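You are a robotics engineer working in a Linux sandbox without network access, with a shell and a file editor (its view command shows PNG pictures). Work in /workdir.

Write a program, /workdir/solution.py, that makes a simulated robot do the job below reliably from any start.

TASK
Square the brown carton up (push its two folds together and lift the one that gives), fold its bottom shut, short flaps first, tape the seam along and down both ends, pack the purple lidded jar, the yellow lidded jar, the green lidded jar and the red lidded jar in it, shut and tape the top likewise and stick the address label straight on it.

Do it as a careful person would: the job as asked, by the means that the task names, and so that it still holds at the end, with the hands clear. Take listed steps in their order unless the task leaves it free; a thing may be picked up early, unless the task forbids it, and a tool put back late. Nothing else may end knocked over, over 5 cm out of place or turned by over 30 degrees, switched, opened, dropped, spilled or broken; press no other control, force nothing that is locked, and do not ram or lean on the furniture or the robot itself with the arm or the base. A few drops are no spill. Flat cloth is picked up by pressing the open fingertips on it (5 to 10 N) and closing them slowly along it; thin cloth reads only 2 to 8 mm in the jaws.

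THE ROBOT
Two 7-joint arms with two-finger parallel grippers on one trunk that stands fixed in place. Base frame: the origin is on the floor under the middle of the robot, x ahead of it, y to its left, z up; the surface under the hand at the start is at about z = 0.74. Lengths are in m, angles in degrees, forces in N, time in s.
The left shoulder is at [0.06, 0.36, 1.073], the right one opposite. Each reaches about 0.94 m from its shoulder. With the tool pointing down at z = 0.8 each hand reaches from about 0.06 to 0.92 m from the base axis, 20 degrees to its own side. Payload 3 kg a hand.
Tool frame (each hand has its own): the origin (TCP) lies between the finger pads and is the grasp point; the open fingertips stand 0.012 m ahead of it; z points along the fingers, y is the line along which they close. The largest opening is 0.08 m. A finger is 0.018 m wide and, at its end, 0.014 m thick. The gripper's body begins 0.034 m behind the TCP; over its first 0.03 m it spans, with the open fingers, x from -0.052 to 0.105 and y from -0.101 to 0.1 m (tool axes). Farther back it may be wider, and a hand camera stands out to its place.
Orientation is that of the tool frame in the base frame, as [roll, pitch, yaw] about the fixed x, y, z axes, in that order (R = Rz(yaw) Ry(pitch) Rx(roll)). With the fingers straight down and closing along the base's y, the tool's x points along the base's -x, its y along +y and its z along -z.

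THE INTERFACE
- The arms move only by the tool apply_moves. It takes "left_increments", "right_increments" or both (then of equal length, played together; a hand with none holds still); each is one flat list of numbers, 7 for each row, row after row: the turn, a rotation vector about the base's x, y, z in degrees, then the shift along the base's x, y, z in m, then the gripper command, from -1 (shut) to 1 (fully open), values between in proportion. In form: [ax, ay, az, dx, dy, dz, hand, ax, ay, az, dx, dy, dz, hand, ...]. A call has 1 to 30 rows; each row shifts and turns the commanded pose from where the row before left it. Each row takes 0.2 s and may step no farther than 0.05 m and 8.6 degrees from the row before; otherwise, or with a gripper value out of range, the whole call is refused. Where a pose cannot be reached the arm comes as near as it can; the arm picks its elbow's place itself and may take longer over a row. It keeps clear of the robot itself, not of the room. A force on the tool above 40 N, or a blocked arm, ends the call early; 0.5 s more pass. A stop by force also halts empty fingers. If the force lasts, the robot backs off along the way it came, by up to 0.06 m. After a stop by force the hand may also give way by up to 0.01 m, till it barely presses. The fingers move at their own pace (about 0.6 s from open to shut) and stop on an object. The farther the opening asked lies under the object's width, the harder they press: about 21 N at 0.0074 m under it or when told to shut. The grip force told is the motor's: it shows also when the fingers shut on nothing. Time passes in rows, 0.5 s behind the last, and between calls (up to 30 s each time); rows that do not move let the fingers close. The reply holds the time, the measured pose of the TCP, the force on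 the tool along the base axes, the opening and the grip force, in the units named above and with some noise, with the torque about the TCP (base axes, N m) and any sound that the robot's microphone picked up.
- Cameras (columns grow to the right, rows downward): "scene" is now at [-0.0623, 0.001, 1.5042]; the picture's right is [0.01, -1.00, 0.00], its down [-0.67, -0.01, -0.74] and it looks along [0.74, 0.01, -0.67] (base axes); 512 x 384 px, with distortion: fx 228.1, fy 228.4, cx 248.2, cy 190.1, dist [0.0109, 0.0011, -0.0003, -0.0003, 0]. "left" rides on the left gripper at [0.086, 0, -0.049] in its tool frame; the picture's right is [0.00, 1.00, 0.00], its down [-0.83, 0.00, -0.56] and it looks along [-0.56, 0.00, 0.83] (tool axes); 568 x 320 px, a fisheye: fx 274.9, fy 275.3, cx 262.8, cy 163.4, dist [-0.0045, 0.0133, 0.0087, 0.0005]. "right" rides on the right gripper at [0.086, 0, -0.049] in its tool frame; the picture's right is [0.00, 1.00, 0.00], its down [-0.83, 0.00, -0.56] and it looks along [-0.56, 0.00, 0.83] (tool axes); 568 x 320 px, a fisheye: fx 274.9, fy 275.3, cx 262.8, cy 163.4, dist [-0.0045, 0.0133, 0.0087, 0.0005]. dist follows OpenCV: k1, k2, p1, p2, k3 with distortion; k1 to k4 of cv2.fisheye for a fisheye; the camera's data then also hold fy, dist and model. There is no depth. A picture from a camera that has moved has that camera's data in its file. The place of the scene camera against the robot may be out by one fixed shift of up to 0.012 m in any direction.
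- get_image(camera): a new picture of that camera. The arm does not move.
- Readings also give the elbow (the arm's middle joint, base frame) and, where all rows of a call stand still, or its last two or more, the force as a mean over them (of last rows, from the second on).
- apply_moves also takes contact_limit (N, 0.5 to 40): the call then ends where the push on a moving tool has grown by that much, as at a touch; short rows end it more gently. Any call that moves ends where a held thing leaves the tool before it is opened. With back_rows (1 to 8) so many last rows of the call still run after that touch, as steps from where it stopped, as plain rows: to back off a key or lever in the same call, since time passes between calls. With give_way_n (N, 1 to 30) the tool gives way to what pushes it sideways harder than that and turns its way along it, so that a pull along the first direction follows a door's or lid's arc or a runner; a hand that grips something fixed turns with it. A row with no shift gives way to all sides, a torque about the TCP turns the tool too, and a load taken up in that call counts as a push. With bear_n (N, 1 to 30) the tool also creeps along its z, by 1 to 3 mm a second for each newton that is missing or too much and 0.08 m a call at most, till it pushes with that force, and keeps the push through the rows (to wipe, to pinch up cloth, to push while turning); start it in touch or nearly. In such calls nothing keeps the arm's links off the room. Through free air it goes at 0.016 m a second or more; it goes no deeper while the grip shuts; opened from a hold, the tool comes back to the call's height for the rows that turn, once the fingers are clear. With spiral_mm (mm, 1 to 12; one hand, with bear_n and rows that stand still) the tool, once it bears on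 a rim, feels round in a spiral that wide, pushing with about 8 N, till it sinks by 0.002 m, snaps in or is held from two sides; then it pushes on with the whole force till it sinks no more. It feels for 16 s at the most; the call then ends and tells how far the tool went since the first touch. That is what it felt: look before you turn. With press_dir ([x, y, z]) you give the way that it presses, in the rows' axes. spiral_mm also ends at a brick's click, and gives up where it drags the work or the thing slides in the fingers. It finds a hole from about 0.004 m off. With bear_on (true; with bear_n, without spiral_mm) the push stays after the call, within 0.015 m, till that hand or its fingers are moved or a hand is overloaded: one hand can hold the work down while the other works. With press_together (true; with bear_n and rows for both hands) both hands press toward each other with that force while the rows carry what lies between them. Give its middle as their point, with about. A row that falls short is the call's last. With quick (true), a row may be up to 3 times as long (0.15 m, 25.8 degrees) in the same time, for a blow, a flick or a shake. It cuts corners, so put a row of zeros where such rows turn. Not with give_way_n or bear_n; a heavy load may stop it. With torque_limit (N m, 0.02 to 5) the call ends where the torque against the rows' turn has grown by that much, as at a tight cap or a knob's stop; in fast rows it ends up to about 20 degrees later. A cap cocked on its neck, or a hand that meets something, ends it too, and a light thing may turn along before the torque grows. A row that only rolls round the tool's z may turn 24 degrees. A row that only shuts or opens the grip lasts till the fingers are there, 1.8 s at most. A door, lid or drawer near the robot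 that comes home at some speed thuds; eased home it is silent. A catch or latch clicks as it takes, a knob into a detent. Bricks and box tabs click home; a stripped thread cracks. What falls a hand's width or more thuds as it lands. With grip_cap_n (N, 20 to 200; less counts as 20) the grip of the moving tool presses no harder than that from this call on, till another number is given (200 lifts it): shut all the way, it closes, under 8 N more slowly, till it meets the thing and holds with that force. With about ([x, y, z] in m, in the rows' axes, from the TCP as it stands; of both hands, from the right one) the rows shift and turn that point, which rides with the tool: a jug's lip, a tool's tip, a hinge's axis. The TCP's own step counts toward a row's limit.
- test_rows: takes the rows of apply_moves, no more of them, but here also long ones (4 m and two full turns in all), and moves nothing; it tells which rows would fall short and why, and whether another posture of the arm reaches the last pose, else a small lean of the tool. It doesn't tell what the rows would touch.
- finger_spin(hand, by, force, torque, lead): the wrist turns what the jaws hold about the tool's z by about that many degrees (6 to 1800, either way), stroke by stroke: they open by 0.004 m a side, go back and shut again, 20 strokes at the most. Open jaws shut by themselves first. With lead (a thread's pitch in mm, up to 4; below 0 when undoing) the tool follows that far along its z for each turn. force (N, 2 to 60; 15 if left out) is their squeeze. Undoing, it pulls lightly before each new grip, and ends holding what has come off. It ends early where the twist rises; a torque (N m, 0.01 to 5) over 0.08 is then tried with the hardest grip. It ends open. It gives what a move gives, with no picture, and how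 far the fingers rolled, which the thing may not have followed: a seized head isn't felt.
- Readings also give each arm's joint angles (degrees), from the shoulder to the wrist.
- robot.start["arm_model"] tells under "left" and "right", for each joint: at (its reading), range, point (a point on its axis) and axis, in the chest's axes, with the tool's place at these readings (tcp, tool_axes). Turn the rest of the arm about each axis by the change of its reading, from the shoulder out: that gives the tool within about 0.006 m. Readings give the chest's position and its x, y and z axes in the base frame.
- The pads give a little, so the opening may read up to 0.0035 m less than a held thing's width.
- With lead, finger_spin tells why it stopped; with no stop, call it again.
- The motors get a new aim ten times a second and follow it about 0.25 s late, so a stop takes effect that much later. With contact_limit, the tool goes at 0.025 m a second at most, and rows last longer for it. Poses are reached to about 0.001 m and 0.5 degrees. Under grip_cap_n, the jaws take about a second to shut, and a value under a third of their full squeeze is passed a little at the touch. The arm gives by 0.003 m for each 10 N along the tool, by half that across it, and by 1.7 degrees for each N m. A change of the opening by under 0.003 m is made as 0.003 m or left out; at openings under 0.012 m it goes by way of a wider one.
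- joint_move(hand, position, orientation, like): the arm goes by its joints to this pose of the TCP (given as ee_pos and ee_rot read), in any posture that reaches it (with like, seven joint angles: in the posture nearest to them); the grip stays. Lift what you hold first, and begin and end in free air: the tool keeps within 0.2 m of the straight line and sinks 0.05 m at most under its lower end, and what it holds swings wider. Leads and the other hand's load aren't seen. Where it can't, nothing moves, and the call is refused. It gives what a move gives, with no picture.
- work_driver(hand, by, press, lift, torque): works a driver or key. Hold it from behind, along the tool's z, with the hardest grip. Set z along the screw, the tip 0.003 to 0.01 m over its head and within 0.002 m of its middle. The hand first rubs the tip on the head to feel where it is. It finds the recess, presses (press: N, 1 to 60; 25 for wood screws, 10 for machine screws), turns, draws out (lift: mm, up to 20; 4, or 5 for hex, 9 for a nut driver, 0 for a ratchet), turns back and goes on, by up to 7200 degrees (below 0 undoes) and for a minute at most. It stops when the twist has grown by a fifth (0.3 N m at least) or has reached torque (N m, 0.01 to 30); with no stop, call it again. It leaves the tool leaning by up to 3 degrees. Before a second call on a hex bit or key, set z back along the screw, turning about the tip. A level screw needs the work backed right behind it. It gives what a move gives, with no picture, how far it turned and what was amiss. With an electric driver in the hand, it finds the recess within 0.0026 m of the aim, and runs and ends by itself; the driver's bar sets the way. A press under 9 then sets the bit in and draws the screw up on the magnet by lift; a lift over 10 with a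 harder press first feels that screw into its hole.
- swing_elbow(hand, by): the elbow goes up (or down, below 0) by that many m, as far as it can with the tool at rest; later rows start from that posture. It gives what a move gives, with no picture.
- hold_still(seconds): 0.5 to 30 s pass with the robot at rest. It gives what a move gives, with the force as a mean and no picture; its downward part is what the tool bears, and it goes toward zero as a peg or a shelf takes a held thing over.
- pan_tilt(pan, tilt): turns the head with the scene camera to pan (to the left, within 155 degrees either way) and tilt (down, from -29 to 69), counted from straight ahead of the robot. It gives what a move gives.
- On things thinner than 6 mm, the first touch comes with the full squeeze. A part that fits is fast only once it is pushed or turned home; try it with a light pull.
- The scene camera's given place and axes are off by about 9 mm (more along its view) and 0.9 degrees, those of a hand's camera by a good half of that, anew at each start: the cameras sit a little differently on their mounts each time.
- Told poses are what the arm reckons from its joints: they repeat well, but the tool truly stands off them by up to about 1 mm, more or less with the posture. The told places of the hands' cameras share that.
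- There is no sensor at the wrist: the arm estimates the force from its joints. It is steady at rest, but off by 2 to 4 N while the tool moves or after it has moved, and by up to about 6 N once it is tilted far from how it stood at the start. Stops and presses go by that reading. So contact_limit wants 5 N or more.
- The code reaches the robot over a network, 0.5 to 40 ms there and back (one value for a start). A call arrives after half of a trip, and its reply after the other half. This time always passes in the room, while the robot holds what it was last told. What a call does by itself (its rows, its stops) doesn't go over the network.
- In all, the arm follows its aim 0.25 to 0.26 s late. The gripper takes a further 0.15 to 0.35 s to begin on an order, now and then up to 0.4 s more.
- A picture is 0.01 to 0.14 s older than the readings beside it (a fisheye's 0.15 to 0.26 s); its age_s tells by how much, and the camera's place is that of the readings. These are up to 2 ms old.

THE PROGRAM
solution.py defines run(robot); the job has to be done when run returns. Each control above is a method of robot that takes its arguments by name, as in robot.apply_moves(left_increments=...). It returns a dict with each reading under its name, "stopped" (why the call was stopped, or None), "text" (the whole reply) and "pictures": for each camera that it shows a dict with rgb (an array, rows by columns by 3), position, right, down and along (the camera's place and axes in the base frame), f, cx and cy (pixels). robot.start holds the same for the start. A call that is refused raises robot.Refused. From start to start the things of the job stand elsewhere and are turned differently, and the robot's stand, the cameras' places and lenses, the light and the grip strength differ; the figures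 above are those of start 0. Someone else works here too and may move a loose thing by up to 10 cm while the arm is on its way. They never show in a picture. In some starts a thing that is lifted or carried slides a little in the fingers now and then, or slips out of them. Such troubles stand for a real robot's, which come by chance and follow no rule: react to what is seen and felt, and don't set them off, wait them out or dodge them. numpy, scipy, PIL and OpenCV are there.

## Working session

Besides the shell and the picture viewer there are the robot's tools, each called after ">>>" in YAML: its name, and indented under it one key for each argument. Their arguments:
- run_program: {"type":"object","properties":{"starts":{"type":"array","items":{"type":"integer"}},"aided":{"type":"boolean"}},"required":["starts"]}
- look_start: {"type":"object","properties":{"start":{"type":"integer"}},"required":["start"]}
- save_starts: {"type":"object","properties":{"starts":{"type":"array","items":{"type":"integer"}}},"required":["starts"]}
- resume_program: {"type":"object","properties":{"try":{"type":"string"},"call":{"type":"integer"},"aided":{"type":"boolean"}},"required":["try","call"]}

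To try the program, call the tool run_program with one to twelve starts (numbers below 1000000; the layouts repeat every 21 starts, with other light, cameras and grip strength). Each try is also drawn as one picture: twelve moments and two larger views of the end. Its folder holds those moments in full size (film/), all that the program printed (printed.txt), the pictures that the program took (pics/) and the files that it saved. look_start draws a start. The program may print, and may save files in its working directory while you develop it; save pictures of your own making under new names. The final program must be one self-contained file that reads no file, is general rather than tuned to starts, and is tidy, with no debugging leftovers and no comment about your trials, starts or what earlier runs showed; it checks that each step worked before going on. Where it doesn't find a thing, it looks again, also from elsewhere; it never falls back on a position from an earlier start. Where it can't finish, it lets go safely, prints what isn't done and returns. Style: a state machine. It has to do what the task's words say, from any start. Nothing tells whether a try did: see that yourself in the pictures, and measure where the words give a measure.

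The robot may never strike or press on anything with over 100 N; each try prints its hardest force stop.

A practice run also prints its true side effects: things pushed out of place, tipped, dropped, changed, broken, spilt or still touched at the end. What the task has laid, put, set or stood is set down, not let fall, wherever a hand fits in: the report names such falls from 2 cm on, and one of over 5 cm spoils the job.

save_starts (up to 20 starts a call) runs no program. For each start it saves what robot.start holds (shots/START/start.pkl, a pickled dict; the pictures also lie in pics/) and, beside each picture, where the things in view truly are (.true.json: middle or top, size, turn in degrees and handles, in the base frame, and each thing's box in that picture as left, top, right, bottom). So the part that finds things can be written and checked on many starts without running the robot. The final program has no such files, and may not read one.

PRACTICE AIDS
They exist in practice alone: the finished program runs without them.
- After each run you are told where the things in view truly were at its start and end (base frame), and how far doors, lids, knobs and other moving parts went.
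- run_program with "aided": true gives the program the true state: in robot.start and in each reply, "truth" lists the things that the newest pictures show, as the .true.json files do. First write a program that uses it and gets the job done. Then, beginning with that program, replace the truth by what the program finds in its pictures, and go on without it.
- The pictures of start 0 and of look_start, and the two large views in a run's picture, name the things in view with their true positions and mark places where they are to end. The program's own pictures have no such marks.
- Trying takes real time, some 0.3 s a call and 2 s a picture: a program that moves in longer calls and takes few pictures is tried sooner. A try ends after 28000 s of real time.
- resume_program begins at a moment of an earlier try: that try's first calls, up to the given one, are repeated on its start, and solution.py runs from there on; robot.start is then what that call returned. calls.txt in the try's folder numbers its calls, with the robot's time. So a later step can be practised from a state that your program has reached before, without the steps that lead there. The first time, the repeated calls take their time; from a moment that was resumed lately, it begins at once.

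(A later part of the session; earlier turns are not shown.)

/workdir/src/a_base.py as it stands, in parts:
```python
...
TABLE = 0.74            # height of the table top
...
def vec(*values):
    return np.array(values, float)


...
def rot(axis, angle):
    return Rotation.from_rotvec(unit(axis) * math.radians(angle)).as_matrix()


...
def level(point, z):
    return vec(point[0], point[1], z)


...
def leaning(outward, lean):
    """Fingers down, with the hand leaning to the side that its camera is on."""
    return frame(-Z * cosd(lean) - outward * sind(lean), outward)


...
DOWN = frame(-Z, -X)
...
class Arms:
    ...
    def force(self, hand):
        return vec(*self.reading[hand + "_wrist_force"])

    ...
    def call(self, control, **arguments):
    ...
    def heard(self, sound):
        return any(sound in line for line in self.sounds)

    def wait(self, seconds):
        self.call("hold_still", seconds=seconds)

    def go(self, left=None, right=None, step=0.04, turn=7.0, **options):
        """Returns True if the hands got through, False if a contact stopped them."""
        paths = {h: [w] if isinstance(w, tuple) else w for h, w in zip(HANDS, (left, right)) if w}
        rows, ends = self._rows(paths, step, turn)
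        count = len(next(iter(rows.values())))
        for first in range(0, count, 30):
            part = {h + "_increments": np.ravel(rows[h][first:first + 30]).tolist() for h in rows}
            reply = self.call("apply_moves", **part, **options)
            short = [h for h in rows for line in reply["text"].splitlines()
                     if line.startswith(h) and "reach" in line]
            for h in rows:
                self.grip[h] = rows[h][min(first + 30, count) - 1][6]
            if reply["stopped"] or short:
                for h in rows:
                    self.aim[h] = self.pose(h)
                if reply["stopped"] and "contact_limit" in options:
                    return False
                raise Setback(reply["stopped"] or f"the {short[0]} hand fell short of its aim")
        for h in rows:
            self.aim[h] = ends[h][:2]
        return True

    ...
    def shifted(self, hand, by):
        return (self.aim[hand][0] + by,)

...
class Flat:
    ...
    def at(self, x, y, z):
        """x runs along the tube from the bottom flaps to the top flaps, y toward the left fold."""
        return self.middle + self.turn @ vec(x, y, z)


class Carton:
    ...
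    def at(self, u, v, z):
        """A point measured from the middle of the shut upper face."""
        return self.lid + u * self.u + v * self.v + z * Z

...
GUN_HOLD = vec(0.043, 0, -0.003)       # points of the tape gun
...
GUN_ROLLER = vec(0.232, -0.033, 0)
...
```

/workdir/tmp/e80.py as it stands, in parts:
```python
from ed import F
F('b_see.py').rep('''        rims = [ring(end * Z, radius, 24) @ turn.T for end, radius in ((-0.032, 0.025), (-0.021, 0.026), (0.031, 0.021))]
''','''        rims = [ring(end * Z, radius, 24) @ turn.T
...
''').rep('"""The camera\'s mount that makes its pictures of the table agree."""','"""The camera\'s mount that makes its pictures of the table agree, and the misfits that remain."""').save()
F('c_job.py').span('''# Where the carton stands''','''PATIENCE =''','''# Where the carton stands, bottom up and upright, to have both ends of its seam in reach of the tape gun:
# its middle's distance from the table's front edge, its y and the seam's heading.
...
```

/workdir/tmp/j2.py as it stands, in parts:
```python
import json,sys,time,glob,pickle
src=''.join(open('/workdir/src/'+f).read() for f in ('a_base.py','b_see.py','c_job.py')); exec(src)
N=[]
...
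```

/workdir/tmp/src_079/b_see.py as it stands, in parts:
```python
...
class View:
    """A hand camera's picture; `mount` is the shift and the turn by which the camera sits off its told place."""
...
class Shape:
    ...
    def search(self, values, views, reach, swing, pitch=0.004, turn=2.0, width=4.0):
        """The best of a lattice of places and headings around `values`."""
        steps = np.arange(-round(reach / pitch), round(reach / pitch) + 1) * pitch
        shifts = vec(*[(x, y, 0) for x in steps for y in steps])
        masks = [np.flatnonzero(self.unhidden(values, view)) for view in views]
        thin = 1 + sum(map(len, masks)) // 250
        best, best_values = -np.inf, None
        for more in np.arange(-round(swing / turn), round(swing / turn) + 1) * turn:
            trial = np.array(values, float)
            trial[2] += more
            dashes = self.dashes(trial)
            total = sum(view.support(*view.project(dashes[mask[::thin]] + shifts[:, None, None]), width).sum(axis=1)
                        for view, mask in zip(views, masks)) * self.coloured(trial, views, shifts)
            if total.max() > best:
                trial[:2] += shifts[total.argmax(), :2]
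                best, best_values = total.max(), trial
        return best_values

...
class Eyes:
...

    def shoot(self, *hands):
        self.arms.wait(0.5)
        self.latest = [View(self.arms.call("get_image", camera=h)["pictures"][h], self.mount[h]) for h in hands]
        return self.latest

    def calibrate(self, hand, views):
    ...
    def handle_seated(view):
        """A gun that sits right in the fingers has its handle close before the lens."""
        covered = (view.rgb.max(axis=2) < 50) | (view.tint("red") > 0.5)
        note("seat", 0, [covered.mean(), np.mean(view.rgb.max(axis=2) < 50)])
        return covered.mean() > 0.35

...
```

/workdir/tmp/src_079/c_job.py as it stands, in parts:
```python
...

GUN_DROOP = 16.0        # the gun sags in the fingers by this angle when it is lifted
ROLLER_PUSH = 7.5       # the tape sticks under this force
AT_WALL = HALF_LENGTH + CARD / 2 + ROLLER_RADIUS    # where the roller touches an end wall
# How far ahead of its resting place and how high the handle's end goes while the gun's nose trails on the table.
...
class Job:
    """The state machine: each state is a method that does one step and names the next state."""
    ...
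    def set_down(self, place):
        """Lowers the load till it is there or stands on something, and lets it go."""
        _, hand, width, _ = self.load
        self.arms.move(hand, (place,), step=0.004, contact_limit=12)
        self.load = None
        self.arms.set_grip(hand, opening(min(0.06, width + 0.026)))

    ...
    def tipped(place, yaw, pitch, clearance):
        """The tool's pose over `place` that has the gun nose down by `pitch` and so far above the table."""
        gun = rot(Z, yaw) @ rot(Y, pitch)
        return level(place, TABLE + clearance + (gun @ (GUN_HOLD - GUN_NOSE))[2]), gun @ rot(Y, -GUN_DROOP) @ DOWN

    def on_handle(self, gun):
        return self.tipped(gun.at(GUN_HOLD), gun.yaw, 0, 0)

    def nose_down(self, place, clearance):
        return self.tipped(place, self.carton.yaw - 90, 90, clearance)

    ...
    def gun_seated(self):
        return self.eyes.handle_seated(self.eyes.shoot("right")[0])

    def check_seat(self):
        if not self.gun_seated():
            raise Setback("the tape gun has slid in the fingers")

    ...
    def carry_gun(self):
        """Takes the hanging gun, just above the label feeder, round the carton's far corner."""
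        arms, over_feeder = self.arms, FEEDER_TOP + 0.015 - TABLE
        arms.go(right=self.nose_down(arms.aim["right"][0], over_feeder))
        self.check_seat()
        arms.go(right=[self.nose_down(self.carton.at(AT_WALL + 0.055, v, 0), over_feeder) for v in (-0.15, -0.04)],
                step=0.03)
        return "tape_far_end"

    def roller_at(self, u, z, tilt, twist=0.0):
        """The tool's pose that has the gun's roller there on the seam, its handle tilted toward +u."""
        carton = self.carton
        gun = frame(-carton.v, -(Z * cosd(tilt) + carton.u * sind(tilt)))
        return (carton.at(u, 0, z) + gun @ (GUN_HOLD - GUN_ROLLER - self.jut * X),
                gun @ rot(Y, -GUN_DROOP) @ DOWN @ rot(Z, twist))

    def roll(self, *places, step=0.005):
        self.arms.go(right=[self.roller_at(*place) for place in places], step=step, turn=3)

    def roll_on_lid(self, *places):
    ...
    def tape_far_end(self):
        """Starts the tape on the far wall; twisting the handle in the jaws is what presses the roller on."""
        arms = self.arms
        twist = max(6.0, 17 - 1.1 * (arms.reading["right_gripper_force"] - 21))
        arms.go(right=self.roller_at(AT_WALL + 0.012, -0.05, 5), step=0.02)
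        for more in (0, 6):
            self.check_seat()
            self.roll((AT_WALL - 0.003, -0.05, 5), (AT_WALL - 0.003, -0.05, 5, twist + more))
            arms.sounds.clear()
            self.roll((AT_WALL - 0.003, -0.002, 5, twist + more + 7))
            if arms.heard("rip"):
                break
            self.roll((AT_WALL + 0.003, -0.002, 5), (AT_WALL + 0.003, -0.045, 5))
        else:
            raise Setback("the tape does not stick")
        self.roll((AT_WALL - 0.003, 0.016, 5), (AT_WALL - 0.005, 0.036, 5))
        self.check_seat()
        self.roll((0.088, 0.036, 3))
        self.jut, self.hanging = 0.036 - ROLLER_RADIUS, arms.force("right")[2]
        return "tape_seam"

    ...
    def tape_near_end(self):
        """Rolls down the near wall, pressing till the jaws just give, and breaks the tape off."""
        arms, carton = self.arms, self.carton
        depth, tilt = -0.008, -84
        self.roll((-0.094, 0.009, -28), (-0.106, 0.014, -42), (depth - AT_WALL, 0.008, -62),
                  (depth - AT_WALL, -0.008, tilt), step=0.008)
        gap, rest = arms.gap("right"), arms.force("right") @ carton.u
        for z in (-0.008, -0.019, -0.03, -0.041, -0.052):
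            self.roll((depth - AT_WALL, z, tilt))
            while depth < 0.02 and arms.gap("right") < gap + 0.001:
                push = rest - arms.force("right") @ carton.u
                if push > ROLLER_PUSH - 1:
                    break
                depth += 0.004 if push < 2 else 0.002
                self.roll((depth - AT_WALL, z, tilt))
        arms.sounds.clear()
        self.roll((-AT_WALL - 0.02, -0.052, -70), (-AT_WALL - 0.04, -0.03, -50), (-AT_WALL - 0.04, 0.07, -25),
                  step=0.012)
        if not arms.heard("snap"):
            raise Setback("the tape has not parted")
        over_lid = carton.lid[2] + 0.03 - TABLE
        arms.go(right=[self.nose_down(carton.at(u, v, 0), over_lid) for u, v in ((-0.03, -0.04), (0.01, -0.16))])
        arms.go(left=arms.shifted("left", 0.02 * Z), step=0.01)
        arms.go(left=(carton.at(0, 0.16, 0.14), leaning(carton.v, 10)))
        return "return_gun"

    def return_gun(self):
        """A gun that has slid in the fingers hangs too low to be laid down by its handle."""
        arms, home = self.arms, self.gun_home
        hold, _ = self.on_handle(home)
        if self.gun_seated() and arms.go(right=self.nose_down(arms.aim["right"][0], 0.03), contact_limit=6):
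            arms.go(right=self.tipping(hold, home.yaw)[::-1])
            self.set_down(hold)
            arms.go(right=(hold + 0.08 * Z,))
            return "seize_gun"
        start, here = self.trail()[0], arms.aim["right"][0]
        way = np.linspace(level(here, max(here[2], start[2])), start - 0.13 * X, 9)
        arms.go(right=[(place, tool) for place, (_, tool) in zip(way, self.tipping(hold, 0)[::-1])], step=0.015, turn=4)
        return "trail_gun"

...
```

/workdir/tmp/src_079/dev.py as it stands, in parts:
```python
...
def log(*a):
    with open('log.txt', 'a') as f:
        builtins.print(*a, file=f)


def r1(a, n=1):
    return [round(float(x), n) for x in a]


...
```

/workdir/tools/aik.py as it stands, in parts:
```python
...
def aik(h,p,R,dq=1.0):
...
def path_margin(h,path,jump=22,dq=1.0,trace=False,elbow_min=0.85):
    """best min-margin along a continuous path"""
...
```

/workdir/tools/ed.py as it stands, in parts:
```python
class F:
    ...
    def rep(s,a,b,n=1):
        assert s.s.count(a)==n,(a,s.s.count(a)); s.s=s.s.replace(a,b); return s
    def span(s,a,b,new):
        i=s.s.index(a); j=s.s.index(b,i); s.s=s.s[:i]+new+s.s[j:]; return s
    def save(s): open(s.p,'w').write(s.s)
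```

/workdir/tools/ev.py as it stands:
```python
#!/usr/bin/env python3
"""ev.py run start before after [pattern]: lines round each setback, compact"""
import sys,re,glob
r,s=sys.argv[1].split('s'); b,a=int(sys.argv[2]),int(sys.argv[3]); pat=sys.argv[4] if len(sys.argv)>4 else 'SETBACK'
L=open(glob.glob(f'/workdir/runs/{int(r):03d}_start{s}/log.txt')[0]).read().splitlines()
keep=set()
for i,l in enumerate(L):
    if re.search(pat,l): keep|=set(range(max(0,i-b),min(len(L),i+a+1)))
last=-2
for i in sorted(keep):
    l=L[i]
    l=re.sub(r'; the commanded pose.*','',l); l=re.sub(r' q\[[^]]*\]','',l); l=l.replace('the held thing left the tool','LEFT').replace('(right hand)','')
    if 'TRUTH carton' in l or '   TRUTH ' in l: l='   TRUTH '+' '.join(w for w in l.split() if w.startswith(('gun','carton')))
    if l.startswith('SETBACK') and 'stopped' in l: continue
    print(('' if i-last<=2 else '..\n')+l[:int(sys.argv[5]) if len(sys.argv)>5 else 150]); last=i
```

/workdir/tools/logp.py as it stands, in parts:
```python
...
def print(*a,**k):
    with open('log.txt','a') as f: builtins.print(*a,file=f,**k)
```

```bash
cd /workdir && cat > exp/c1.py <<'E'
# where does the tape part? several ways of leaving the near wall, in small steps
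def stick(self, zs):
    arms, carton = self.arms, self.carton
    depth, tilt = -0.008, -84
    self.roll((depth - AT_WALL, zs[0], tilt), step=0.008)
    gap, rest = arms.gap("right"), arms.force("right") @ carton.u
    for z in zs:
        self.roll((depth - AT_WALL, z, tilt))
        while depth < 0.02 and arms.gap("right") < gap + 0.001:
            push = rest - arms.force("right") @ carton.u
            if push > ROLLER_PUSH - 1:
                break
            depth += 0.004 if push < 2 else 0.002
            self.roll((depth - AT_WALL, z, tilt))

def tape_near_end(self):
    arms, carton = self.arms, self.carton
    self.roll((-0.094, 0.009, -28), (-0.106, 0.014, -42), (-0.008 - AT_WALL, 0.008, -62), step=0.008)
    V = {'down': [(0.012, -0.052, -84, 0)] + [(0.015, -0.052 - k * 0.01, -84, 0) for k in range(1, 9)],
         'tilt': [(0.02, -0.052, -80, 0)] + [(0.03, -0.052 - 0.005 * k, -84 + 8 * k, 0) for k in range(1, 8)],
         'back': [(k * 0.0125, -0.052, -84, 0) for k in range(1, 10)],
         'side': [(0.02, -0.052, -84, 0)] + [(0.03, -0.052, -84, k * 0.015) for k in range(1, 10)],
         'now': [(0.02, -0.052, -70, 0), (0.03, -0.041, -60, 0)] + [(0.04, -0.03 + k * 0.0125, -50 + k * 25 / 8, 0) for k in range(9)]}
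    for n, (name, path) in enumerate(V.items()):
        stick(self, (-0.008, -0.019, -0.03, -0.041, -0.052) if n == 0 else (-0.019, -0.03, -0.041, -0.052))
        arms.sounds.clear()
        for back, z, tilt, side in path:
            p, R = self.roller_at(-AT_WALL - back, z, tilt)
            arms.go(right=(p - side * carton.v, R), step=0.012, turn=4)
            if arms.heard('snap'):
                break
        log('   CUT', name, 'snap' if arms.heard('snap') else 'NONE', (back, z, tilt, side), r1(arms.force('right')))
        if not arms.heard('snap'):
            self.roll((-AT_WALL - 0.04, -0.03, -50), (-AT_WALL - 0.04, 0.07, -25), step=0.012)
            log('   then', arms.heard('snap'))
        self.roll((-AT_WALL - 0.04, -0.02, -84), step=0.02)
    raise Halt
Job.tape_near_end = tape_near_end
E
python3 tools/build.py from=72s42:tape_near_end:0 x=exp/c1.py
cat > tmp/k9.py <<'E'
import sys; sys.path.insert(0,'/workdir/tools')
from aik import *
np.set_printoptions(precision=0,suppress=True,linewidth=200)
from scipy.spatial.transform import Rotation as Ro, Slerp
def pose(x,y,z,yaw,pitch,roll): return V(x,y,z), rot(Z,yaw)@rot(Y,pitch)@rot(X,roll)@rot(Y,-16)@DOWN
def dense(W,n=6):
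    out=[]
    for a,b in zip(W,W[1:]):
        for s in np.linspace(0,1,n,endpoint=False): out.append(pose(*(np.array(a)*(1-s)+np.array(b)*s)))
    return out+[pose(*W[-1])]
for name,W in dict(
 bottom=[(0.36,-0.05,0.912,-5,6,90),(0.32,-0.06,0.91,-5,6,90),(0.36,-0.2,0.89,-5,4,70),(0.52,-0.4,0.83,5,0,35),(0.69,-0.47,0.795,15,0,0)],
 top=[(0.335,-0.03,0.845,-8,6,90),(0.30,-0.04,0.845,-8,6,90),(0.36,-0.2,0.85,-5,4,70),(0.52,-0.4,0.83,5,0,35),(0.69,-0.47,0.795,15,0,0)],
 top90=[(0.335,-0.03,0.845,-8,6,90),(0.30,-0.04,0.845,-8,6,90),(0.34,-0.19,0.85,-8,4,90),(0.52,-0.38,0.86,0,0,80),(0.69,-0.47,0.795,15,0,0)],
 ).items():
    r=path_margin('right',dense(W),trace=True); print(name,r[0]); print(r[1][::3] if r[0]>0 else r[1])
E
python3 tmp/k9.py
```

```text
resume 072_start42 call 169
bottom 7.028775974233299
[[ -68.   80.   72.  155.  129.   23. -133.    0.   -1.    1.]
 [ -71.   83.   70.  158.  131.   22. -138.    0.   -1.    1.]
 [ -74.   85.   68.  160.  132.   21. -143.    0.   -1.    1.]
 [ -86.   80.   74.  160.  132.    6. -141.    0.   -1.    1.]
 [ -96.   68.   86.  167.   98.    1.  -98.    0.   -1.    1.]
 [ -93.   34.   83.  159.   63.   23.  -65.    0.   -1.    1.]
 [ -73.   29.   58.  145.   40.   22.  -56.    0.   -1.    1.]
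 [ -48.   31.   36.  132.   18.   16.  -41.    0.   -0.    1.]
 [ -25.   38.   14.  116.   -3.   13.  -27.    0.   -0.    1.]]
top 10.841201952324331
[[ -57.   78.   58.  154.  125.   39. -136.    0.   -1.    1.]
 [ -60.   80.   56.  156.  124.   38. -139.    0.   -1.    1.]
 [ -62.   82.   55.  158.  123.   37. -142.    0.   -1.    1.]
 [ -81.   82.   63.  158.  126.   13. -144.    0.   -1.    1.]
 [ -91.   69.   76.  163.  101.    4. -109.    0.   -1.    1.]
 [ -85.   32.   75.  157.   69.   24.  -72.    0.   -1.    1.]
 [ -66.   24.   52.  143.   49.   26.  -62.    0.   -0.    1.]
 [ -42.   29.   31.  131.   26.   17.  -47.    0.   -0.    1.]
 [ -21.   37.   11.  116.    5.   13.  -33.    0.   -0.    1.]]
top90 7.637680363378907
[[ -57.   78.   58.  154.  125.   39. -136.    0.   -1.    1.]
 [ -60.   80.   56.  156.  124.   38. -139.    0.   -1.    1.]
 [ -62.   82.   55.  158.  123.   37. -142.    0.   -1.    1.]
 [ -84.   85.   56.  161.  106.   19. -130.    0.   -1.    1.]
 [ -90.   63.   59.  166.   84.   34. -101.    0.   -1.    1.]
 [ -86.   44.   58.  154.   70.   50.  -78.    0.   -1.    1.]
 [ -76.   41.   48.  135.   57.   60.  -65.    0.   -1.    1.]
 [ -54.   34.   38.  125.   39.   37.  -55.    0.   -1.    1.]
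 [ -20.   37.   10.  116.    7.   13.  -34.    0.   -0.    1.]]
```

>>> resume_program:
  try: "072_start42"
  call: 169
  aided: true

```text
start 42: the program ran to its end; ended at 438 s after 95 calls; force stops 0; side effects: jam carton back bottom is still touched; tape gun is still touched; picture: runs/080_start42/film.png
truly, at the start (base frame, m): brown carton middle [0.713, 0.023, 0.742], turned -82.0 degrees; purple lidded jar middle [0.771, 0.291, 0.782], turned -103.0 degrees; brown carton inside top [0.669, 0.017, 0.813], turned -82.0 degrees; yellow lidded jar middle [0.763, 0.201, 0.782], turned -85.0 degrees; green lidded jar middle [0.857, 0.283, 0.782], turned -90.0 degrees; red lidded jar middle [0.849, 0.193, 0.782], turned -107.0 degrees; address label middle [0.826, -0.281, 0.815], turned -85.0 degrees; brown carton back bottom flap middle [0.646, -0.127, 0.751], turned to 0.0 degrees (shut 90.0, open 0.0); brown carton left bottom flap middle [0.628, 0.037, 0.748], turned to 0.0 degrees (shut 90.0, open 0.0); brown carton back wall middle [0.732, -0.115, 0.751], turned to 178.0 degrees (shut 90.0, open 0.0); parcel board middle [0.81, 0.242, 0.745], turned -95.0 degrees; brown carton left wall middle [0.71, 0.048, 0.748], turned to 2.0 degrees (shut 90.0, open 0.0); brown carton front bottom flap middle [0.627, 0.012, 0.742], turned to 0.0 degrees (shut 90.0, open 0.0); brown carton left top flap middle [0.791, 0.059, 0.748], turned to 0.0 degrees (shut 90.0, open 0.0); brown carton back top flap middle [0.817, -0.104, 0.751], turned to 0.0 degrees (shut 90.0, open 0.0); brown carton front top flap middle [0.799, 0.035, 0.742], turned to 0.0 degrees (shut 90.0, open 0.0)
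truly, at the end (base frame, m): brown carton middle [0.653, -0.147, 0.861], turned -3.0 degrees; purple lidded jar middle [0.771, 0.291, 0.782], turned -103.0 degrees; brown carton inside top [0.657, -0.076, 0.906], turned -3.0 degrees; yellow lidded jar middle [0.763, 0.201, 0.782], turned -85.0 degrees; green lidded jar middle [0.857, 0.283, 0.782], turned -90.0 degrees; red lidded jar middle [0.849, 0.193, 0.782], turned -107.0 degrees; address label middle [0.826, -0.281, 0.815], turned -85.0 degrees; brown carton back bottom flap middle [0.664, -0.04, 0.912], turned to 90.3 degrees (shut 90.0, open 0.0); brown carton back wall middle [0.666, -0.004, 0.861], turned to 92.2 degrees (shut 90.0, open 0.0); red tape gun middle [0.373, -0.054, 0.955], turned -6.0 degrees; brown carton front bottom flap middle [0.655, -0.112, 0.912], turned to 90.1 degrees (shut 90.0, open 0.0); brown carton left bottom flap middle [0.598, -0.073, 0.908], turned to 90.0 degrees (shut 90.0, open 0.0); brown carton left wall middle [0.562, -0.07, 0.861], turned to 87.8 degrees (shut 90.0, open 0.0); brown carton back top flap middle [0.666, -0.005, 0.775], turned to 1.8 degrees (shut 90.0, open 0.0); brown carton left top flap middle [0.562, -0.07, 0.779], turned to 0.0 degrees (shut 90.0, open 0.0); brown carton front top flap middle [0.653, -0.147, 0.775], turned to 0.1 degrees (shut 90.0, open 0.0)
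truly, parts that move: brown carton back bottom flap turns from 90 (shut) to 0 (open) degrees: 0 at the start, -89.9 to 90.6 on the way, 90.3 at the end; brown carton left bottom flap turns from 90 (shut) to 0 (open) degrees: 0 at the start, 0 to 105.4 on the way, 90 at the end; brown carton back wall turns from 90 (shut) to 0 (open) degrees: 178 at the start, 46.2 to 178 on the way, 92.2 at the end; brown carton left wall turns from 90 (shut) to 0 (open) degrees: 2 at the start, 2 to 133.8 on the way, 87.8 at the end; brown carton front bottom flap turns from 90 (shut) to 0 (open) degrees: 0 at the start, -90.4 to 90.3 on the way, 90.1 at the end; brown carton left top flap turns from 90 (shut) to 0 (open) degrees: 0 at the start, 0 to 0 on the way, 0 at the end; brown carton back top flap turns from 90 (shut) to 0 (open) degrees: 0 at the start, -1.5 to 2 on the way, 1.8 at the end; brown carton front top flap turns from 90 (shut) to 0 (open) degrees: 0 at the start, -2.1 to 7.1 on the way, 0.1 at the end
```

```bash
cd /workdir && grep -B2 "CUT\|then" runs/080_start42/log.txt | cut -c1-170; grep -c rip runs/080_start42/log.txt;  grep "heard" runs/080_start42/log.txt | cut -c1-14,60-170 | tr '\n' ';'
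```

```text
188 t339 tape_near_end:2081 |R [346,-48,842] F[1.2,1.7,0.5] g22.0
189 t340 tape_near_end:2081 |R [346,-48,832] F[-1.0,4.7,0.3] g22.0
   CUT down NONE (0.015, -0.132, -84, 0) [-1.0, 4.7, 0.3]
190 t347 roll:1396 |R [449,-56,1158] F[-0.6,1.7,-0.4] g22.0 >> heard: snap
191 t348 roll:1396 |R [455,-56,1167] F[-1.8,3.6,-1.3] g22.0
   then True
--
208 t368 tape_near_end:2081 |R [431,-54,1001] F[-1.2,2.9,-1.2] g22.0
209 t370 tape_near_end:2081 |R [456,-56,1008] F[-4.6,3.3,2.4] g22.0
   CUT tilt NONE (0.03, -0.087, -28, 0) [-4.6, 3.3, 2.4]
210 t375 roll:1396 |R [456,-55,1167] F[-0.9,3.2,-0.9] g22.0 >> heard: snap
   then True
--
226 t393 tape_near_end:2081 |R [288,-40,910] F[0.3,4.2,-0.7] g22.0 q[5,4,33,174,149,85,-85]
227 t397 tape_near_end:2081 |R [276,-39,911] F[-0.1,2.7,-1.5] g22.0 q[-66,75,67,166,133,35,-140] >> heard: snap
   CUT back snap (0.08750000000000001, -0.052, -84, 0) [-0.1, 2.7, -1.5]
--
243 t412 tape_near_end:2081 |R [327,-118,910] F[-0.5,5.1,1.0] g22.0 q[-88,82,71,165,112,14,-121] T[-0.42,0.29,-0.64]
244 t413 tape_near_end:2081 |R [327,-133,910] F[-1.9,5.4,-2.2] g22.0 q[-93,84,72,167,107,9,-117] T[-0.02,0.12,-0.7] >> heard: snap
   CUT side snap (0.03, -0.052, -84, 0.09) [-1.9, 5.4, -2.2]
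--
262 t432 tape_near_end:2081 |R [428,-51,1117] F[-0.9,3.8,-0.8] g22.0 q[-67,65,108,135,157,-9,-73]
263 t433 tape_near_end:2081 |R [438,-52,1134] F[-1.7,3.2,-2.2] g22.0 q[-66,65,109,131,158,-13,-71] >> heard: snap
   CUT now snap (0.04, 0.04500000000000001, -31.25, 0) [-1.7, 3.2, -2.2]
12
170 t321 roll: q[12,-22,20,164,132,61,-31] >> heard: rip;174 t327 roll:q[9,-4,22,168,140,77,-72] T[-0.11,0.25,-0.52] >> heard: rip;176 t329 roll:[9,-1,22,167,140,78,-74] T[-0.09,0.31,-0.69] >> heard: rip;179 t332 roll:[8,5,21,166,139,80,-78] T[-0.27,0.29,-0.55] >> heard: rip;190 t347 roll: >> heard: snap;197 t357 roll:q[6,-1,25,167,140,77,-74] T[0.02,0.33,-0.57] >> heard: rip;200 t360 roll:q[5,6,24,165,138,79,-79] T[-0.11,0.67,-0.86] >> heard: rip;210 t375 roll: >> heard: snap;216 t384 roll:q[1,0,29,166,140,78,-74] >> heard: rip;219 t387 roll:[1,6,28,165,138,79,-79] T[-0.14,0.68,-0.28] >> heard: rip;227 t397 tape_5] g22.0 q[-66,75,67,166,133,35,-140] >> heard: snap;233 t402 roll:[-0.18,0.49,-0.62] >> heard: rip;236 t405 roll:T[-0.21,0.64,-0.62] >> heard: rip;244 t413 tape_.2] g22.0 q[-93,84,72,167,107,9,-117] T[-0.02,0.12,-0.7] >> heard: snap;250 t419 roll:>> heard: rip;253 t422 roll:T[-0.03,0.62,-0.23] >> heard: rip;263 t433 tape_.2] g22.0 q[-66,65,109,131,158,-13,-71] >> heard: snap;
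```

```bash
cd /workdir; grep -A13 "== tape_near_end" runs/072_start42/log.txt | grep -o "|R.*" | cut -c1-100 | tail -14 | head -3; cat > tmp/k10.py <<'E'
import sys; sys.path.insert(0,'/workdir/tools')
from aik import *
np.set_printoptions(precision=0,suppress=True,linewidth=200)
def pose(x,y,z,yaw,pitch,roll): return V(x,y,z), rot(Z,yaw)@rot(Y,pitch)@rot(X,roll)@rot(Y,-16)@DOWN
def dense(W,n=8):
    out=[]
    for a,b in zip(W,W[1:]):
        for s in np.linspace(0,1,n,endpoint=False): out.append(pose(*(np.array(a)*(1-s)+np.array(b)*s)))
    return out+[pose(*W[-1])]
def follow(W,q0):
    qs=[]
    for p,R in dense(W):
        q,m=aik('right',p,R,0.25); q=q[m>0.5][:,:7]
        j=(((q-q0)**2)*[1,1,1,1,1,1,1]).sum(1).argmin(); qs.append(q[j]); q0=q[j]
    qs=np.array(qs); return qs
qb=np.array([8,5,21,166,139,80,-78.])
end=[(0.69,-0.47,0.795,15,0,0)]
for z0,x0,y0,yw in ((0.912,0.363,-0.05,-5),(0.845,0.335,-0.03,-8)):
  s=(x0,y0,z0,yw,6,90)
  for name,W in dict(
   C1=[s,(x0-.015,y0-.12,z0,yw,6,90),(0.52,-0.4,0.83,5,0,35)],
   C2=[s,(x0-.015,y0-.12,0.83,yw,0,90),(0.5,-0.36,0.84,5,0,50)],
   C2b=[s,(x0-.015,y0-.12,0.80,yw,-10,90),(0.5,-0.36,0.84,5,0,50)],
   C3=[s,(x0-.005,y0-.17,z0,yw+15,6,90),(0.52,-0.4,0.84,5,0,50)],
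   C4=[s,(x0-.015,y0-.12,z0,yw,6,60),(0.52,-0.4,0.83,5,0,30)],
   C5=[s,(x0-.015,y0-.13,0.82,yw,0,60),(0.52,-0.4,0.82,5,0,30)],
   UP=[s,(x0-.01,y0-.02,z0+.085,yw,6,90),(x0+.14,y0-.14,z0+.085,yw,3,80),(0.6,-0.4,0.85,5,0,45)],
   ).items():
    qs=follow(W+end,qb); print(z0,name,'max q4',qs[:,3].max().round(),'max jump',np.abs(np.diff(qs,axis=0)).max().round(), qs[0],qs[8],qs[16],qs[-1])
E
python3 tmp/k10.py
```

```text
|R [653,-237,1142] F[-0.8,2.7,-2.0] g22.0
|R [351,-25,921] F[-1.0,4.8,-0.5] g22.0 q[-2,4,38,166,151,76,-72] T[-0.15,0.2,-0.54]
|R [337,-23,887] F[-1.0,4.1,-1.2] g22.0 q[-1,17,35,165,148,83,-91]
0.912 C1 max q4 173.0 max jump 10.0 [  7.   8.  21. 165. 138.  81. -81.] [-19.   4.  19. 173. 111.  86. -81.] [-21.  16.   8. 141.  68.  39. -73.] [ -1.  37.  -7. 114.  36.  17. -55.]
0.912 C2 max q4 166.0 max jump 24.0 [  7.   8.  21. 165. 138.  81. -81.] [  -3.   29.    0.  162.  108.   94. -101.] [-25.  16.  10. 143.  72.  53. -75.] [ -1.  37.  -8. 114.  37.  17. -56.]
0.912 C2b max q4 165.0 max jump 11.0 [  7.   8.  21. 165. 138.  81. -81.] [  -5.   39.    1.  157.  105.   97. -115.] [ 17.  18. -32. 142.  80.  63. -78.] [ 25.  44. -34. 111.  66.  30. -72.]
0.912 C3 max q4 167.0 max jump 21.0 [  7.   8.  21. 165. 138.  81. -81.] [-19.   9.   6. 162.  82.  89. -76.] [-23.  19.   3. 137.  68.  56. -74.] [  1.  37.  -9. 114.  39.  18. -57.]
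0.912 C4 max q4 173.0 max jump 30.0 [  7.   8.  21. 165. 138.  81. -81.] [ 13. -18.   7. 173. 114.  48. -65.] [-35.  16.  24. 143.  63.  30. -70.] [ -9.  37.   0. 115.  25.  15. -48.]
0.912 C5 max q4 168.0 max jump 11.0 [  7.   8.  21. 165. 138.  81. -81.] [ -3.   9.  15. 168. 124.  57. -97.] [-29.  17.  18. 142.  66.  30. -73.] [ -5.  37.  -3. 115.  31.  16. -52.]
0.912 UP max q4 173.0 max jump 51.0 [  7.   8.  21. 165. 138.  81. -81.] [  2. -20.  30. 173. 140.  75. -61.] [ -9.  -4.  10. 152. 104.  70. -59.] [-18.  37.   9. 116.   9.  13. -36.]
0.845 C1 max q4 170.0 max jump 10.0 [ 11.  26.  19. 162. 144.  88. -94.] [  2.  24.   2. 170. 118.  94. -96.] [ -9.  16.  -4. 141.  70.  42. -74.] [  6.  38. -14. 113.  45.  20. -61.]
0.845 C2 max q4 167.0 max jump 7.0 [ 11.  26.  19. 162. 144.  88. -94.] [   3.   30.    0.  167.  116.   97. -105.] [ -6.  16.  -9. 142.  76.  57. -76.] [ 11.  39. -20. 112.  52.  22. -64.]
0.845 C2b max q4 163.0 max jump 17.0 [ 11.  26.  19. 162. 144.  88. -94.] [   7.   40.   -4.  161.  114.  104. -119.] [-10.  16.  -5. 142.  75.  56. -76.] [  7.  38. -15. 113.  46.  20. -61.]
0.845 C3 max q4 164.0 max jump 8.0 [ 11.  26.  19. 162. 144.  88. -94.] [  5.  25. -13. 161.  92.  94. -90.] [ -2.  20. -18. 137.  73.  62. -76.] [ 16.  41. -25. 112.  57.  25. -68.]
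0.845 C4 max q4 172.0 max jump 27.0 [ 11.  26.  19. 162. 144.  88. -94.] [  2.  -2.  24. 172. 134.  53. -84.] [-44.  17.  34. 143.  60.  27. -68.] [-12.  37.   3. 116.  20.  14. -44.]
0.845 C5 max q4 172.0 max jump 10.0 [ 11.  26.  19. 162. 144.  88. -94.] [  8.   7.  12. 172. 137.  59. -99.] [ -7.  16.  -3. 141.  71.  35. -76.] [  6.  38. -14. 113.  45.  20. -61.]
0.845 UP max q4 172.0 max jump 37.0 [ 11.  26.  19. 162. 144.  88. -94.] [  7.  -1.  29. 172. 149.  81. -79.] [-45.   7.  50. 155. 112.  66. -73.] [-16.  37.   7. 116.  13.  13. -39.]
```

```bash
cd /workdir && for r in 69s0 69s1 69s11 69s14 69s15 69s18 69s5 78s58 78s60 78s54; do echo "#### $r"; python3 tools/ev.py $r 2 1 "SETBACK.*(left the tool|has slid)|SEATED False" 135 | grep -v "^\.\.\|^==\|score \[\[0.[67]" | head -14; done 2>&1 | cut -c1-135 | head -90
```

```text
#### 69s0
269 t480 return_gun:1323 |R [721,-476,953] F[-0.1,0.1,-4.5] g22.1
270 t486 return_gun:1324 |R [722,-477,800] F[2.6,0.1,2.5] g0.0 STOP stopped in row 25 : LEFT
   TRUTH carton[646,-151,861]y-6t90 gun[759,-464,769]y9t0
428 t726 return_gun:1323 |R [720,-477,957] F[0.7,-0.5,4.2] g32.2
429 t728 return_gun:1324 |R [720,-476,974] F[0.1,-0.9,-0.3] g0.0 STOP stopped in row 5 : LEFT
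   TRUTH carton[640,-151,861]y-7t90 gun[634,-458,827]y174t90
#### 69s1
235 t428 return_gun:1323 |R [706,-469,958] F[1.8,3.3,8.9] g34.3 T[0.41,1.06,0.14]
236 t432 return_gun:1324 |R [706,-469,927] F[1.3,1.1,-0.8] g0.0 STOP stopped in row 14 : LEFT
   TRUTH carton[648,-154,861]y-4t90 gun[674,-504,789]y-135t90
#### 69s11
280 t498 carry_gun:1232 |R [708,-489,1031] F[2.1,-5.4,-2.1] g26.2
   HANDLE_SEATED False score [[0.2,0.16]] 
SETBACK carry_gun the tape gun has slid in the fingers
   TRUTH carton[643,-154,861]y-4t90 gun[702,-507,884]y-130t78
390 t661 tape_far_end:1820 |R [807,-220,1071] F[0.1,-2.9,0.0] g0.0 >> heard: thud STOP stopped in row 5 : LEFT
   TRUTH carton[640,-157,861]y-3t90 gun[953,-171,821]y167t90
#### 69s14
   CYCLE 1
152 t288 tape_far_end:1814 |R [822,-93,1046] F[-2.2,-0.2,-3.2] g21.6
   HANDLE_SEATED False score [[0.26,0.09]] 
SETBACK tape_far_end the tape gun has slid in the fingers
   TRUTH carton[637,-148,861]y-6t90 gun[838,-67,1000]y172t90
394 t678 return_gun:1322 |R [646,-297,1032] F[-1.2,0.7,0.3] g0.0 STOP stopped in row 1 : LEFT
   TRUTH carton[632,-148,861]y-5t90
#### 69s15
245 t428 grasp:870 |R [702,-464,795] F[-1.0,-0.6,-4.9] g22.0
246 t430 take_gun:1226 |R [702,-464,857] F[-0.3,-1.0,0.0] g0.0 STOP stopped in row 6 : LEFT
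   TRUTH carton[648,-147,861]y-4t90 gun[727,-470,769]y-11t0
388 t645 grasp:870 |R [708,-460,798] F[-2.4,2.2,1.8] g21.4
389 t647 take_gun:1226 |R [708,-461,832] F[-2.0,0.1,-0.4] g0.0 STOP stopped in row 4 : LEFT
   TRUTH carton[644,-148,861]y-4t90 gun[753,-440,769]y-8t0
513 t832 return_gun:1323 |R [704,-459,954] F[-1.7,-2.1,-3.7] g22.0
514 t834 return_gun:1324 |R [705,-459,958] F[1.8,-1.7,-1.4] g0.0 STOP stopped in row 9 : LEFT
   TRUTH carton[639,-149,861]y-4t90
#### 69s18
183 t324 carry_gun:1232 |R [704,-450,1028] F[-2.8,1.2,-3.9] g24.1
   HANDLE_SEATED False score [[0.17,0.15]] 
SETBACK carry_gun the tape gun has slid in the fingers
   TRUTH carton[646,-153,861]y-4t90
191 t330 return_gun:1322 |R [702,-451,1149] F[-0.4,2.1,-5.0] g22.4
192 t333 return_gun:1323 |R [704,-450,1012] F[-1.0,1.3,-1.2] g0.0 STOP stopped in row 12 : LEFT
   TRUTH carton[646,-154,861]y-4t90
#### 69s5
   CYCLE 1
152 t275 tape_far_end:1814 |R [830,-78,1048] F[3.9,-0.6,4.0] g21.7 >> heard: thud
   HANDLE_SEATED False score [[0.08,0.06]] 
SETBACK tape_far_end the tape gun has slid in the fingers
   TRUTH carton[648,-145,861]y-4t90 gun[826,-86,886]y176t90
161 t285 return_gun:1322 |R [701,-448,1130] F[1.7,-0.1,-2.1] g21.9 T[-0.56,0.08,0.24]
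162 t288 return_gun:1323 |R [702,-448,1007] F[2.1,-0.1,2.6] g0.0 STOP stopped in row 11 : LEFT
   TRUTH carton[648,-146,861]y-4t90
#### 78s58
#### 78s60
   HANDLE_SEATED True score [[0.54,0.49]] 
260 t464 tape_far_end:2046 |R [701,-451,1030] F[-3.2,-4.4,1.0] g0.0 >> heard: thud STOP stopped in row 15 : LEFT
   TRUTH carton[649,-144,861]y-3t90
755 t1367 grasp:991 |R [705,-455,795] F[-0.2,2.0,-6.4] g21.9
756 t1371 take_gun:1360 |R [706,-455,932] F[-0.8,-0.5,-0.5] g0.0 STOP stopped in row 14 : LEFT
   TRUTH carton[633,-150,792]y172t90 gun[621,-448,769]y-36t0
#### 78s54
```

```bash
cd /workdir/tools && cat > ../tmp/e79.py <<'E'
from ed import F
F('a_base.py').rep('''                if reply["stopped"] and "contact_limit" in options:
''','''                if reply["stopped"] and "contact_limit" in options and "left the tool" not in reply["stopped"]:
''').save()
F('b_see.py').rep('''    def shoot(self, *hands):
        self.arms.wait(0.5)
        self.latest = [View(self.arms.call("get_image", camera=h)["pictures"][h], self.mount[h]) for h in hands]
        return self.latest
''','''    def glance(self, hand):
        return View(self.arms.call("get_image", camera=hand)["pictures"][hand], self.mount[hand])

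    def shoot(self, *hands):
        """Pictures from hands that have come to rest."""
        self.arms.wait(0.5)
        self.latest = [self.glance(hand) for hand in hands]
        return self.latest
''').save()
f=F('c_job.py')
f.rep('self.eyes.handle_seated(self.eyes.shoot("right")[0])','self.eyes.handle_seated(self.eyes.glance("right"))')
f.rep('''        arms.go(right=[self.nose_down(self.carton.at(AT_WALL + 0.055, v, 0), over_feeder) for v in (-0.15, -0.04)],
                step=0.03)
''','''        arms.go(right=[self.nose_down(self.carton.at(AT_WALL + 0.055, v, 0), over_feeder) for v in (-0.15, -0.04)]
                + [self.roller_at(AT_WALL + 0.012, -0.05, 5)])
''')
f.rep('''        arms.go(right=self.roller_at(AT_WALL + 0.012, -0.05, 5), step=0.02)
        for more''','''        for more''')
f.rep('''    def roll(self, *places, step=0.005):
        self.arms.go(right=[self.roller_at(*place) for place in places], step=step, turn=3)
''','''    def roll(self, *places, step=0.005, turn=3):
        self.arms.go(right=[self.roller_at(*place) for place in places], step=step, turn=turn)
''')
f.rep('''        self.roll((AT_WALL - 0.003, 0.016, 5), (AT_WALL - 0.005, 0.036, 5))
        self.check_seat()
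        self.roll((0.088, 0.036, 3))
''','''        self.roll((AT_WALL - 0.003, 0.016, 5), (AT_WALL - 0.005, 0.036, 5), step=0.012, turn=6)
        self.check_seat()
        self.roll((0.088, 0.036, 3), step=0.012)
''')
f.rep('''"""Rolls down the near wall, pressing till the jaws just give, and breaks the tape off."""''','''"""Rolls down the near wall, pressing till the jaws just give."""''')
f.rep('''                  (depth - AT_WALL, -0.008, tilt), step=0.008)
''','''                  (depth - AT_WALL, -0.008, tilt), step=0.016, turn=5)
''')
f.span('''        arms.sounds.clear()
        self.roll((-AT_WALL - 0.02, -0.052, -70)''','''    def return_gun(self):''','''        return "lay_gun"

    def lay_gun(self):
        """Draws the gun aside, which parts the tape, and rolls it onto its plate on the short way to its place."""
        arms, carton, home = self.arms, self.carton, self.gun_home
        hold, _ = self.on_handle(home)
        way = ((carton.at(-AT_WALL - 0.205, -0.165, 0), 0.108, carton.yaw + 12, 90),
               (vec(self.edge - 0.06, -0.3, 0), 0.09, home.yaw / 2, 60),
               (home.at(GUN_HOLD - 0.11 * X), 0.065, home.yaw, 20), (hold, 0.056, home.yaw, 0))
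        arms.go(right=[self.roller_at(-AT_WALL - 0.015, -0.052, -84)]
                + [(level(place, TABLE + z), rot(Z, yaw) @ rot(X, roll) @ GUN_TOOL) for place, z, yaw, roll in way])
        self.set_down(hold)
        arms.go(left=arms.shifted("left", 0.02 * Z), right=(hold + 0.02 * Z,), step=0.01)
        arms.go(left=(carton.at(0, 0.16, 0.14), leaning(carton.v, 10)), right=(hold + 0.08 * Z,))
        return "seize_gun"

''')
f.rep('''GUN_DROOP = 16.0        # the gun sags in the fingers by this angle when it is lifted
''','''GUN_DROOP = 16.0        # the gun sags in the fingers by this angle when it is lifted
GUN_TOOL = rot(Y, -GUN_DROOP) @ DOWN    # the tool's orientation in the gun's axes
''')
f.rep('''gun @ rot(Y, -GUN_DROOP) @ DOWN

''','''gun @ GUN_TOOL

''')
f.rep('''        return (carton.at(u, 0, z) + gun @ (GUN_HOLD - GUN_ROLLER - self.jut * X),
                gun @ rot(Y, -GUN_DROOP) @ DOWN @ rot(Z, twist))
''','''        return carton.at(u, 0, z) + gun @ (GUN_HOLD - GUN_ROLLER - self.jut * X), gun @ GUN_TOOL @ rot(Z, twist)
''')
f.save()
E
cat ed.py; PYTHONPATH=.:$PYTHONPATH python3 ../tmp/e79.py && cd .. && grep -n "def lay_gun" -B4 -A28 src/c_job.py | head -50; python3 tools/build.py from=72s42:tape_near_end:0 until=turn_over v=1
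```

```text
class F:
    def __init__(s,name): s.p='/workdir/src/'+name; s.s=open(s.p).read()
    def rep(s,a,b,n=1):
        assert s.s.count(a)==n,(a,s.s.count(a)); s.s=s.s.replace(a,b); return s
    def span(s,a,b,new):
        i=s.s.index(a); j=s.s.index(b,i); s.s=s.s[:i]+new+s.s[j:]; return s
    def save(s): open(s.p,'w').write(s.s)
590-                depth += 0.004 if push < 2 else 0.002
591-                self.roll((depth - AT_WALL, z, tilt))
592-        return "lay_gun"
593-
594:    def lay_gun(self):
595-        """Draws the gun aside, which parts the tape, and rolls it onto its plate on the short way to its place."""
596-        arms, carton, home = self.arms, self.carton, self.gun_home
597-        hold, _ = self.on_handle(home)
598-        way = ((carton.at(-AT_WALL - 0.205, -0.165, 0), 0.108, carton.yaw + 12, 90),
599-               (vec(self.edge - 0.06, -0.3, 0), 0.09, home.yaw / 2, 60),
600-               (home.at(GUN_HOLD - 0.11 * X), 0.065, home.yaw, 20), (hold, 0.056, home.yaw, 0))
601-        arms.go(right=[self.roller_at(-AT_WALL - 0.015, -0.052, -84)]
602-                + [(level(place, TABLE + z), rot(Z, yaw) @ rot(X, roll) @ GUN_TOOL) for place, z, yaw, roll in way])
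603-        self.set_down(hold)
604-        arms.go(left=arms.shifted("left", 0.02 * Z), right=(hold + 0.02 * Z,), step=0.01)
605-        arms.go(left=(carton.at(0, 0.16, 0.14), leaning(carton.v, 10)), right=(hold + 0.08 * Z,))
606-        return "seize_gun"
607-
608-    def return_gun(self):
609-        """A gun that has slid in the fingers hangs too low to be laid down by its handle."""
610-        arms, home = self.arms, self.gun_home
611-        hold, _ = self.on_handle(home)
612-        if self.gun_seated() and arms.go(right=self.nose_down(arms.aim["right"][0], 0.03), contact_limit=6):
613-            arms.go(right=self.tipping(hold, home.yaw)[::-1])
614-            self.set_down(hold)
615-            arms.go(right=(hold + 0.08 * Z,))
616-            return "seize_gun"
617-        start, here = self.trail()[0], arms.aim["right"][0]
618-        way = np.linspace(level(here, max(here[2], start[2])), start - 0.13 * X, 9)
619-        arms.go(right=[(place, tool) for place, (_, tool) in zip(way, self.tipping(hold, 0)[::-1])], step=0.015, turn=4)
620-        return "trail_gun"
621-
622-    def trail(self):
resume 072_start42 call 169
```

```bash
cd /workdir && sed -i 's/-AT_WALL - 0.205, -0.165/-AT_WALL - 0.21, -0.165/' src/c_job.py && python3 tools/build.py from=72s42:tape_near_end:0 until=turn_over v=1
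```

```text
resume 072_start42 call 169
```

>>> resume_program:
  try: "072_start42"
  call: 169
  aided: true

```text
start 42: the program ran to its end; ended at 353 s after 26 calls; force stops 0; side effects: none; picture: runs/081_start42/film.png
truly, at the start (base frame, m): brown carton middle [0.713, 0.023, 0.742], turned -82.0 degrees; purple lidded jar middle [0.771, 0.291, 0.782], turned -103.0 degrees; brown carton inside top [0.669, 0.017, 0.813], turned -82.0 degrees; yellow lidded jar middle [0.763, 0.201, 0.782], turned -85.0 degrees; green lidded jar middle [0.857, 0.283, 0.782], turned -90.0 degrees; red lidded jar middle [0.849, 0.193, 0.782], turned -107.0 degrees; address label middle [0.826, -0.281, 0.815], turned -85.0 degrees; brown carton back bottom flap middle [0.646, -0.127, 0.751], turned to 0.0 degrees (shut 90.0, open 0.0); brown carton left bottom flap middle [0.628, 0.037, 0.748], turned to 0.0 degrees (shut 90.0, open 0.0); brown carton back wall middle [0.732, -0.115, 0.751], turned to 178.0 degrees (shut 90.0, open 0.0); parcel board middle [0.81, 0.242, 0.745], turned -95.0 degrees; brown carton left wall middle [0.71, 0.048, 0.748], turned to 2.0 degrees (shut 90.0, open 0.0); brown carton front bottom flap middle [0.627, 0.012, 0.742], turned to 0.0 degrees (shut 90.0, open 0.0); brown carton left top flap middle [0.791, 0.059, 0.748], turned to 0.0 degrees (shut 90.0, open 0.0); brown carton back top flap middle [0.817, -0.104, 0.751], turned to 0.0 degrees (shut 90.0, open 0.0); brown carton front top flap middle [0.799, 0.035, 0.742], turned to 0.0 degrees (shut 90.0, open 0.0)
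truly, at the end (base frame, m): brown carton middle [0.648, -0.147, 0.861], turned -4.0 degrees; purple lidded jar middle [0.771, 0.291, 0.782], turned -103.0 degrees; brown carton inside top [0.653, -0.075, 0.906], turned -4.0 degrees; yellow lidded jar middle [0.763, 0.201, 0.782], turned -85.0 degrees; green lidded jar middle [0.857, 0.283, 0.782], turned -90.0 degrees; red lidded jar middle [0.849, 0.193, 0.782], turned -107.0 degrees; address label middle [0.826, -0.281, 0.815], turned -85.0 degrees; brown carton right bottom flap middle [0.717, -0.078, 0.908], turned to 90.0 degrees (shut 90.0, open 0.0); brown carton front bottom flap middle [0.651, -0.111, 0.912], turned to 90.3 degrees (shut 90.0, open 0.0); brown carton left bottom flap middle [0.595, -0.072, 0.908], turned to 90.0 degrees (shut 90.0, open 0.0); brown carton back bottom flap middle [0.661, -0.039, 0.912], turned to 90.3 degrees (shut 90.0, open 0.0); brown carton left wall middle [0.559, -0.068, 0.861], turned to 87.6 degrees (shut 90.0, open 0.0); brown carton right wall middle [0.752, -0.082, 0.861], turned to 87.6 degrees (shut 90.0, open 0.0); brown carton back wall middle [0.664, -0.004, 0.861], turned to 92.4 degrees (shut 90.0, open 0.0); brown carton left top flap middle [0.559, -0.068, 0.779], turned to 0.0 degrees (shut 90.0, open 0.0); brown carton right top flap middle [0.752, -0.082, 0.779], turned to 0.0 degrees (shut 90.0, open 0.0)
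truly, parts that move: brown carton back bottom flap turns from 90 (shut) to 0 (open) degrees: 0 at the start, 0 to 90.3 on the way, 90.3 at the end; brown carton left bottom flap turns from 90 (shut) to 0 (open) degrees: 0 at the start, 0 to 90 on the way, 90 at the end; brown carton back wall turns from 90 (shut) to 0 (open) degrees: 178 at the start, 92.4 to 178 on the way, 92.4 at the end; brown carton left wall turns from 90 (shut) to 0 (open) degrees: 2 at the start, 2 to 87.6 on the way, 87.6 at the end; brown carton front bottom flap turns from 90 (shut) to 0 (open) degrees: 0 at the start, 0 to 90.3 on the way, 90.3 at the end; brown carton left top flap turns from 90 (shut) to 0 (open) degrees: 0 at the start, 0 to 0 on the way, 0 at the end; brown carton back top flap turns from 90 (shut) to 0 (open) degrees: 0 at the start, 0 to 1.6 on the way, 1.6 at the end; brown carton front top flap turns from 90 (shut) to 0 (open) degrees: 0 at the start, 0 to 0.3 on the way, 0.3 at the end
```

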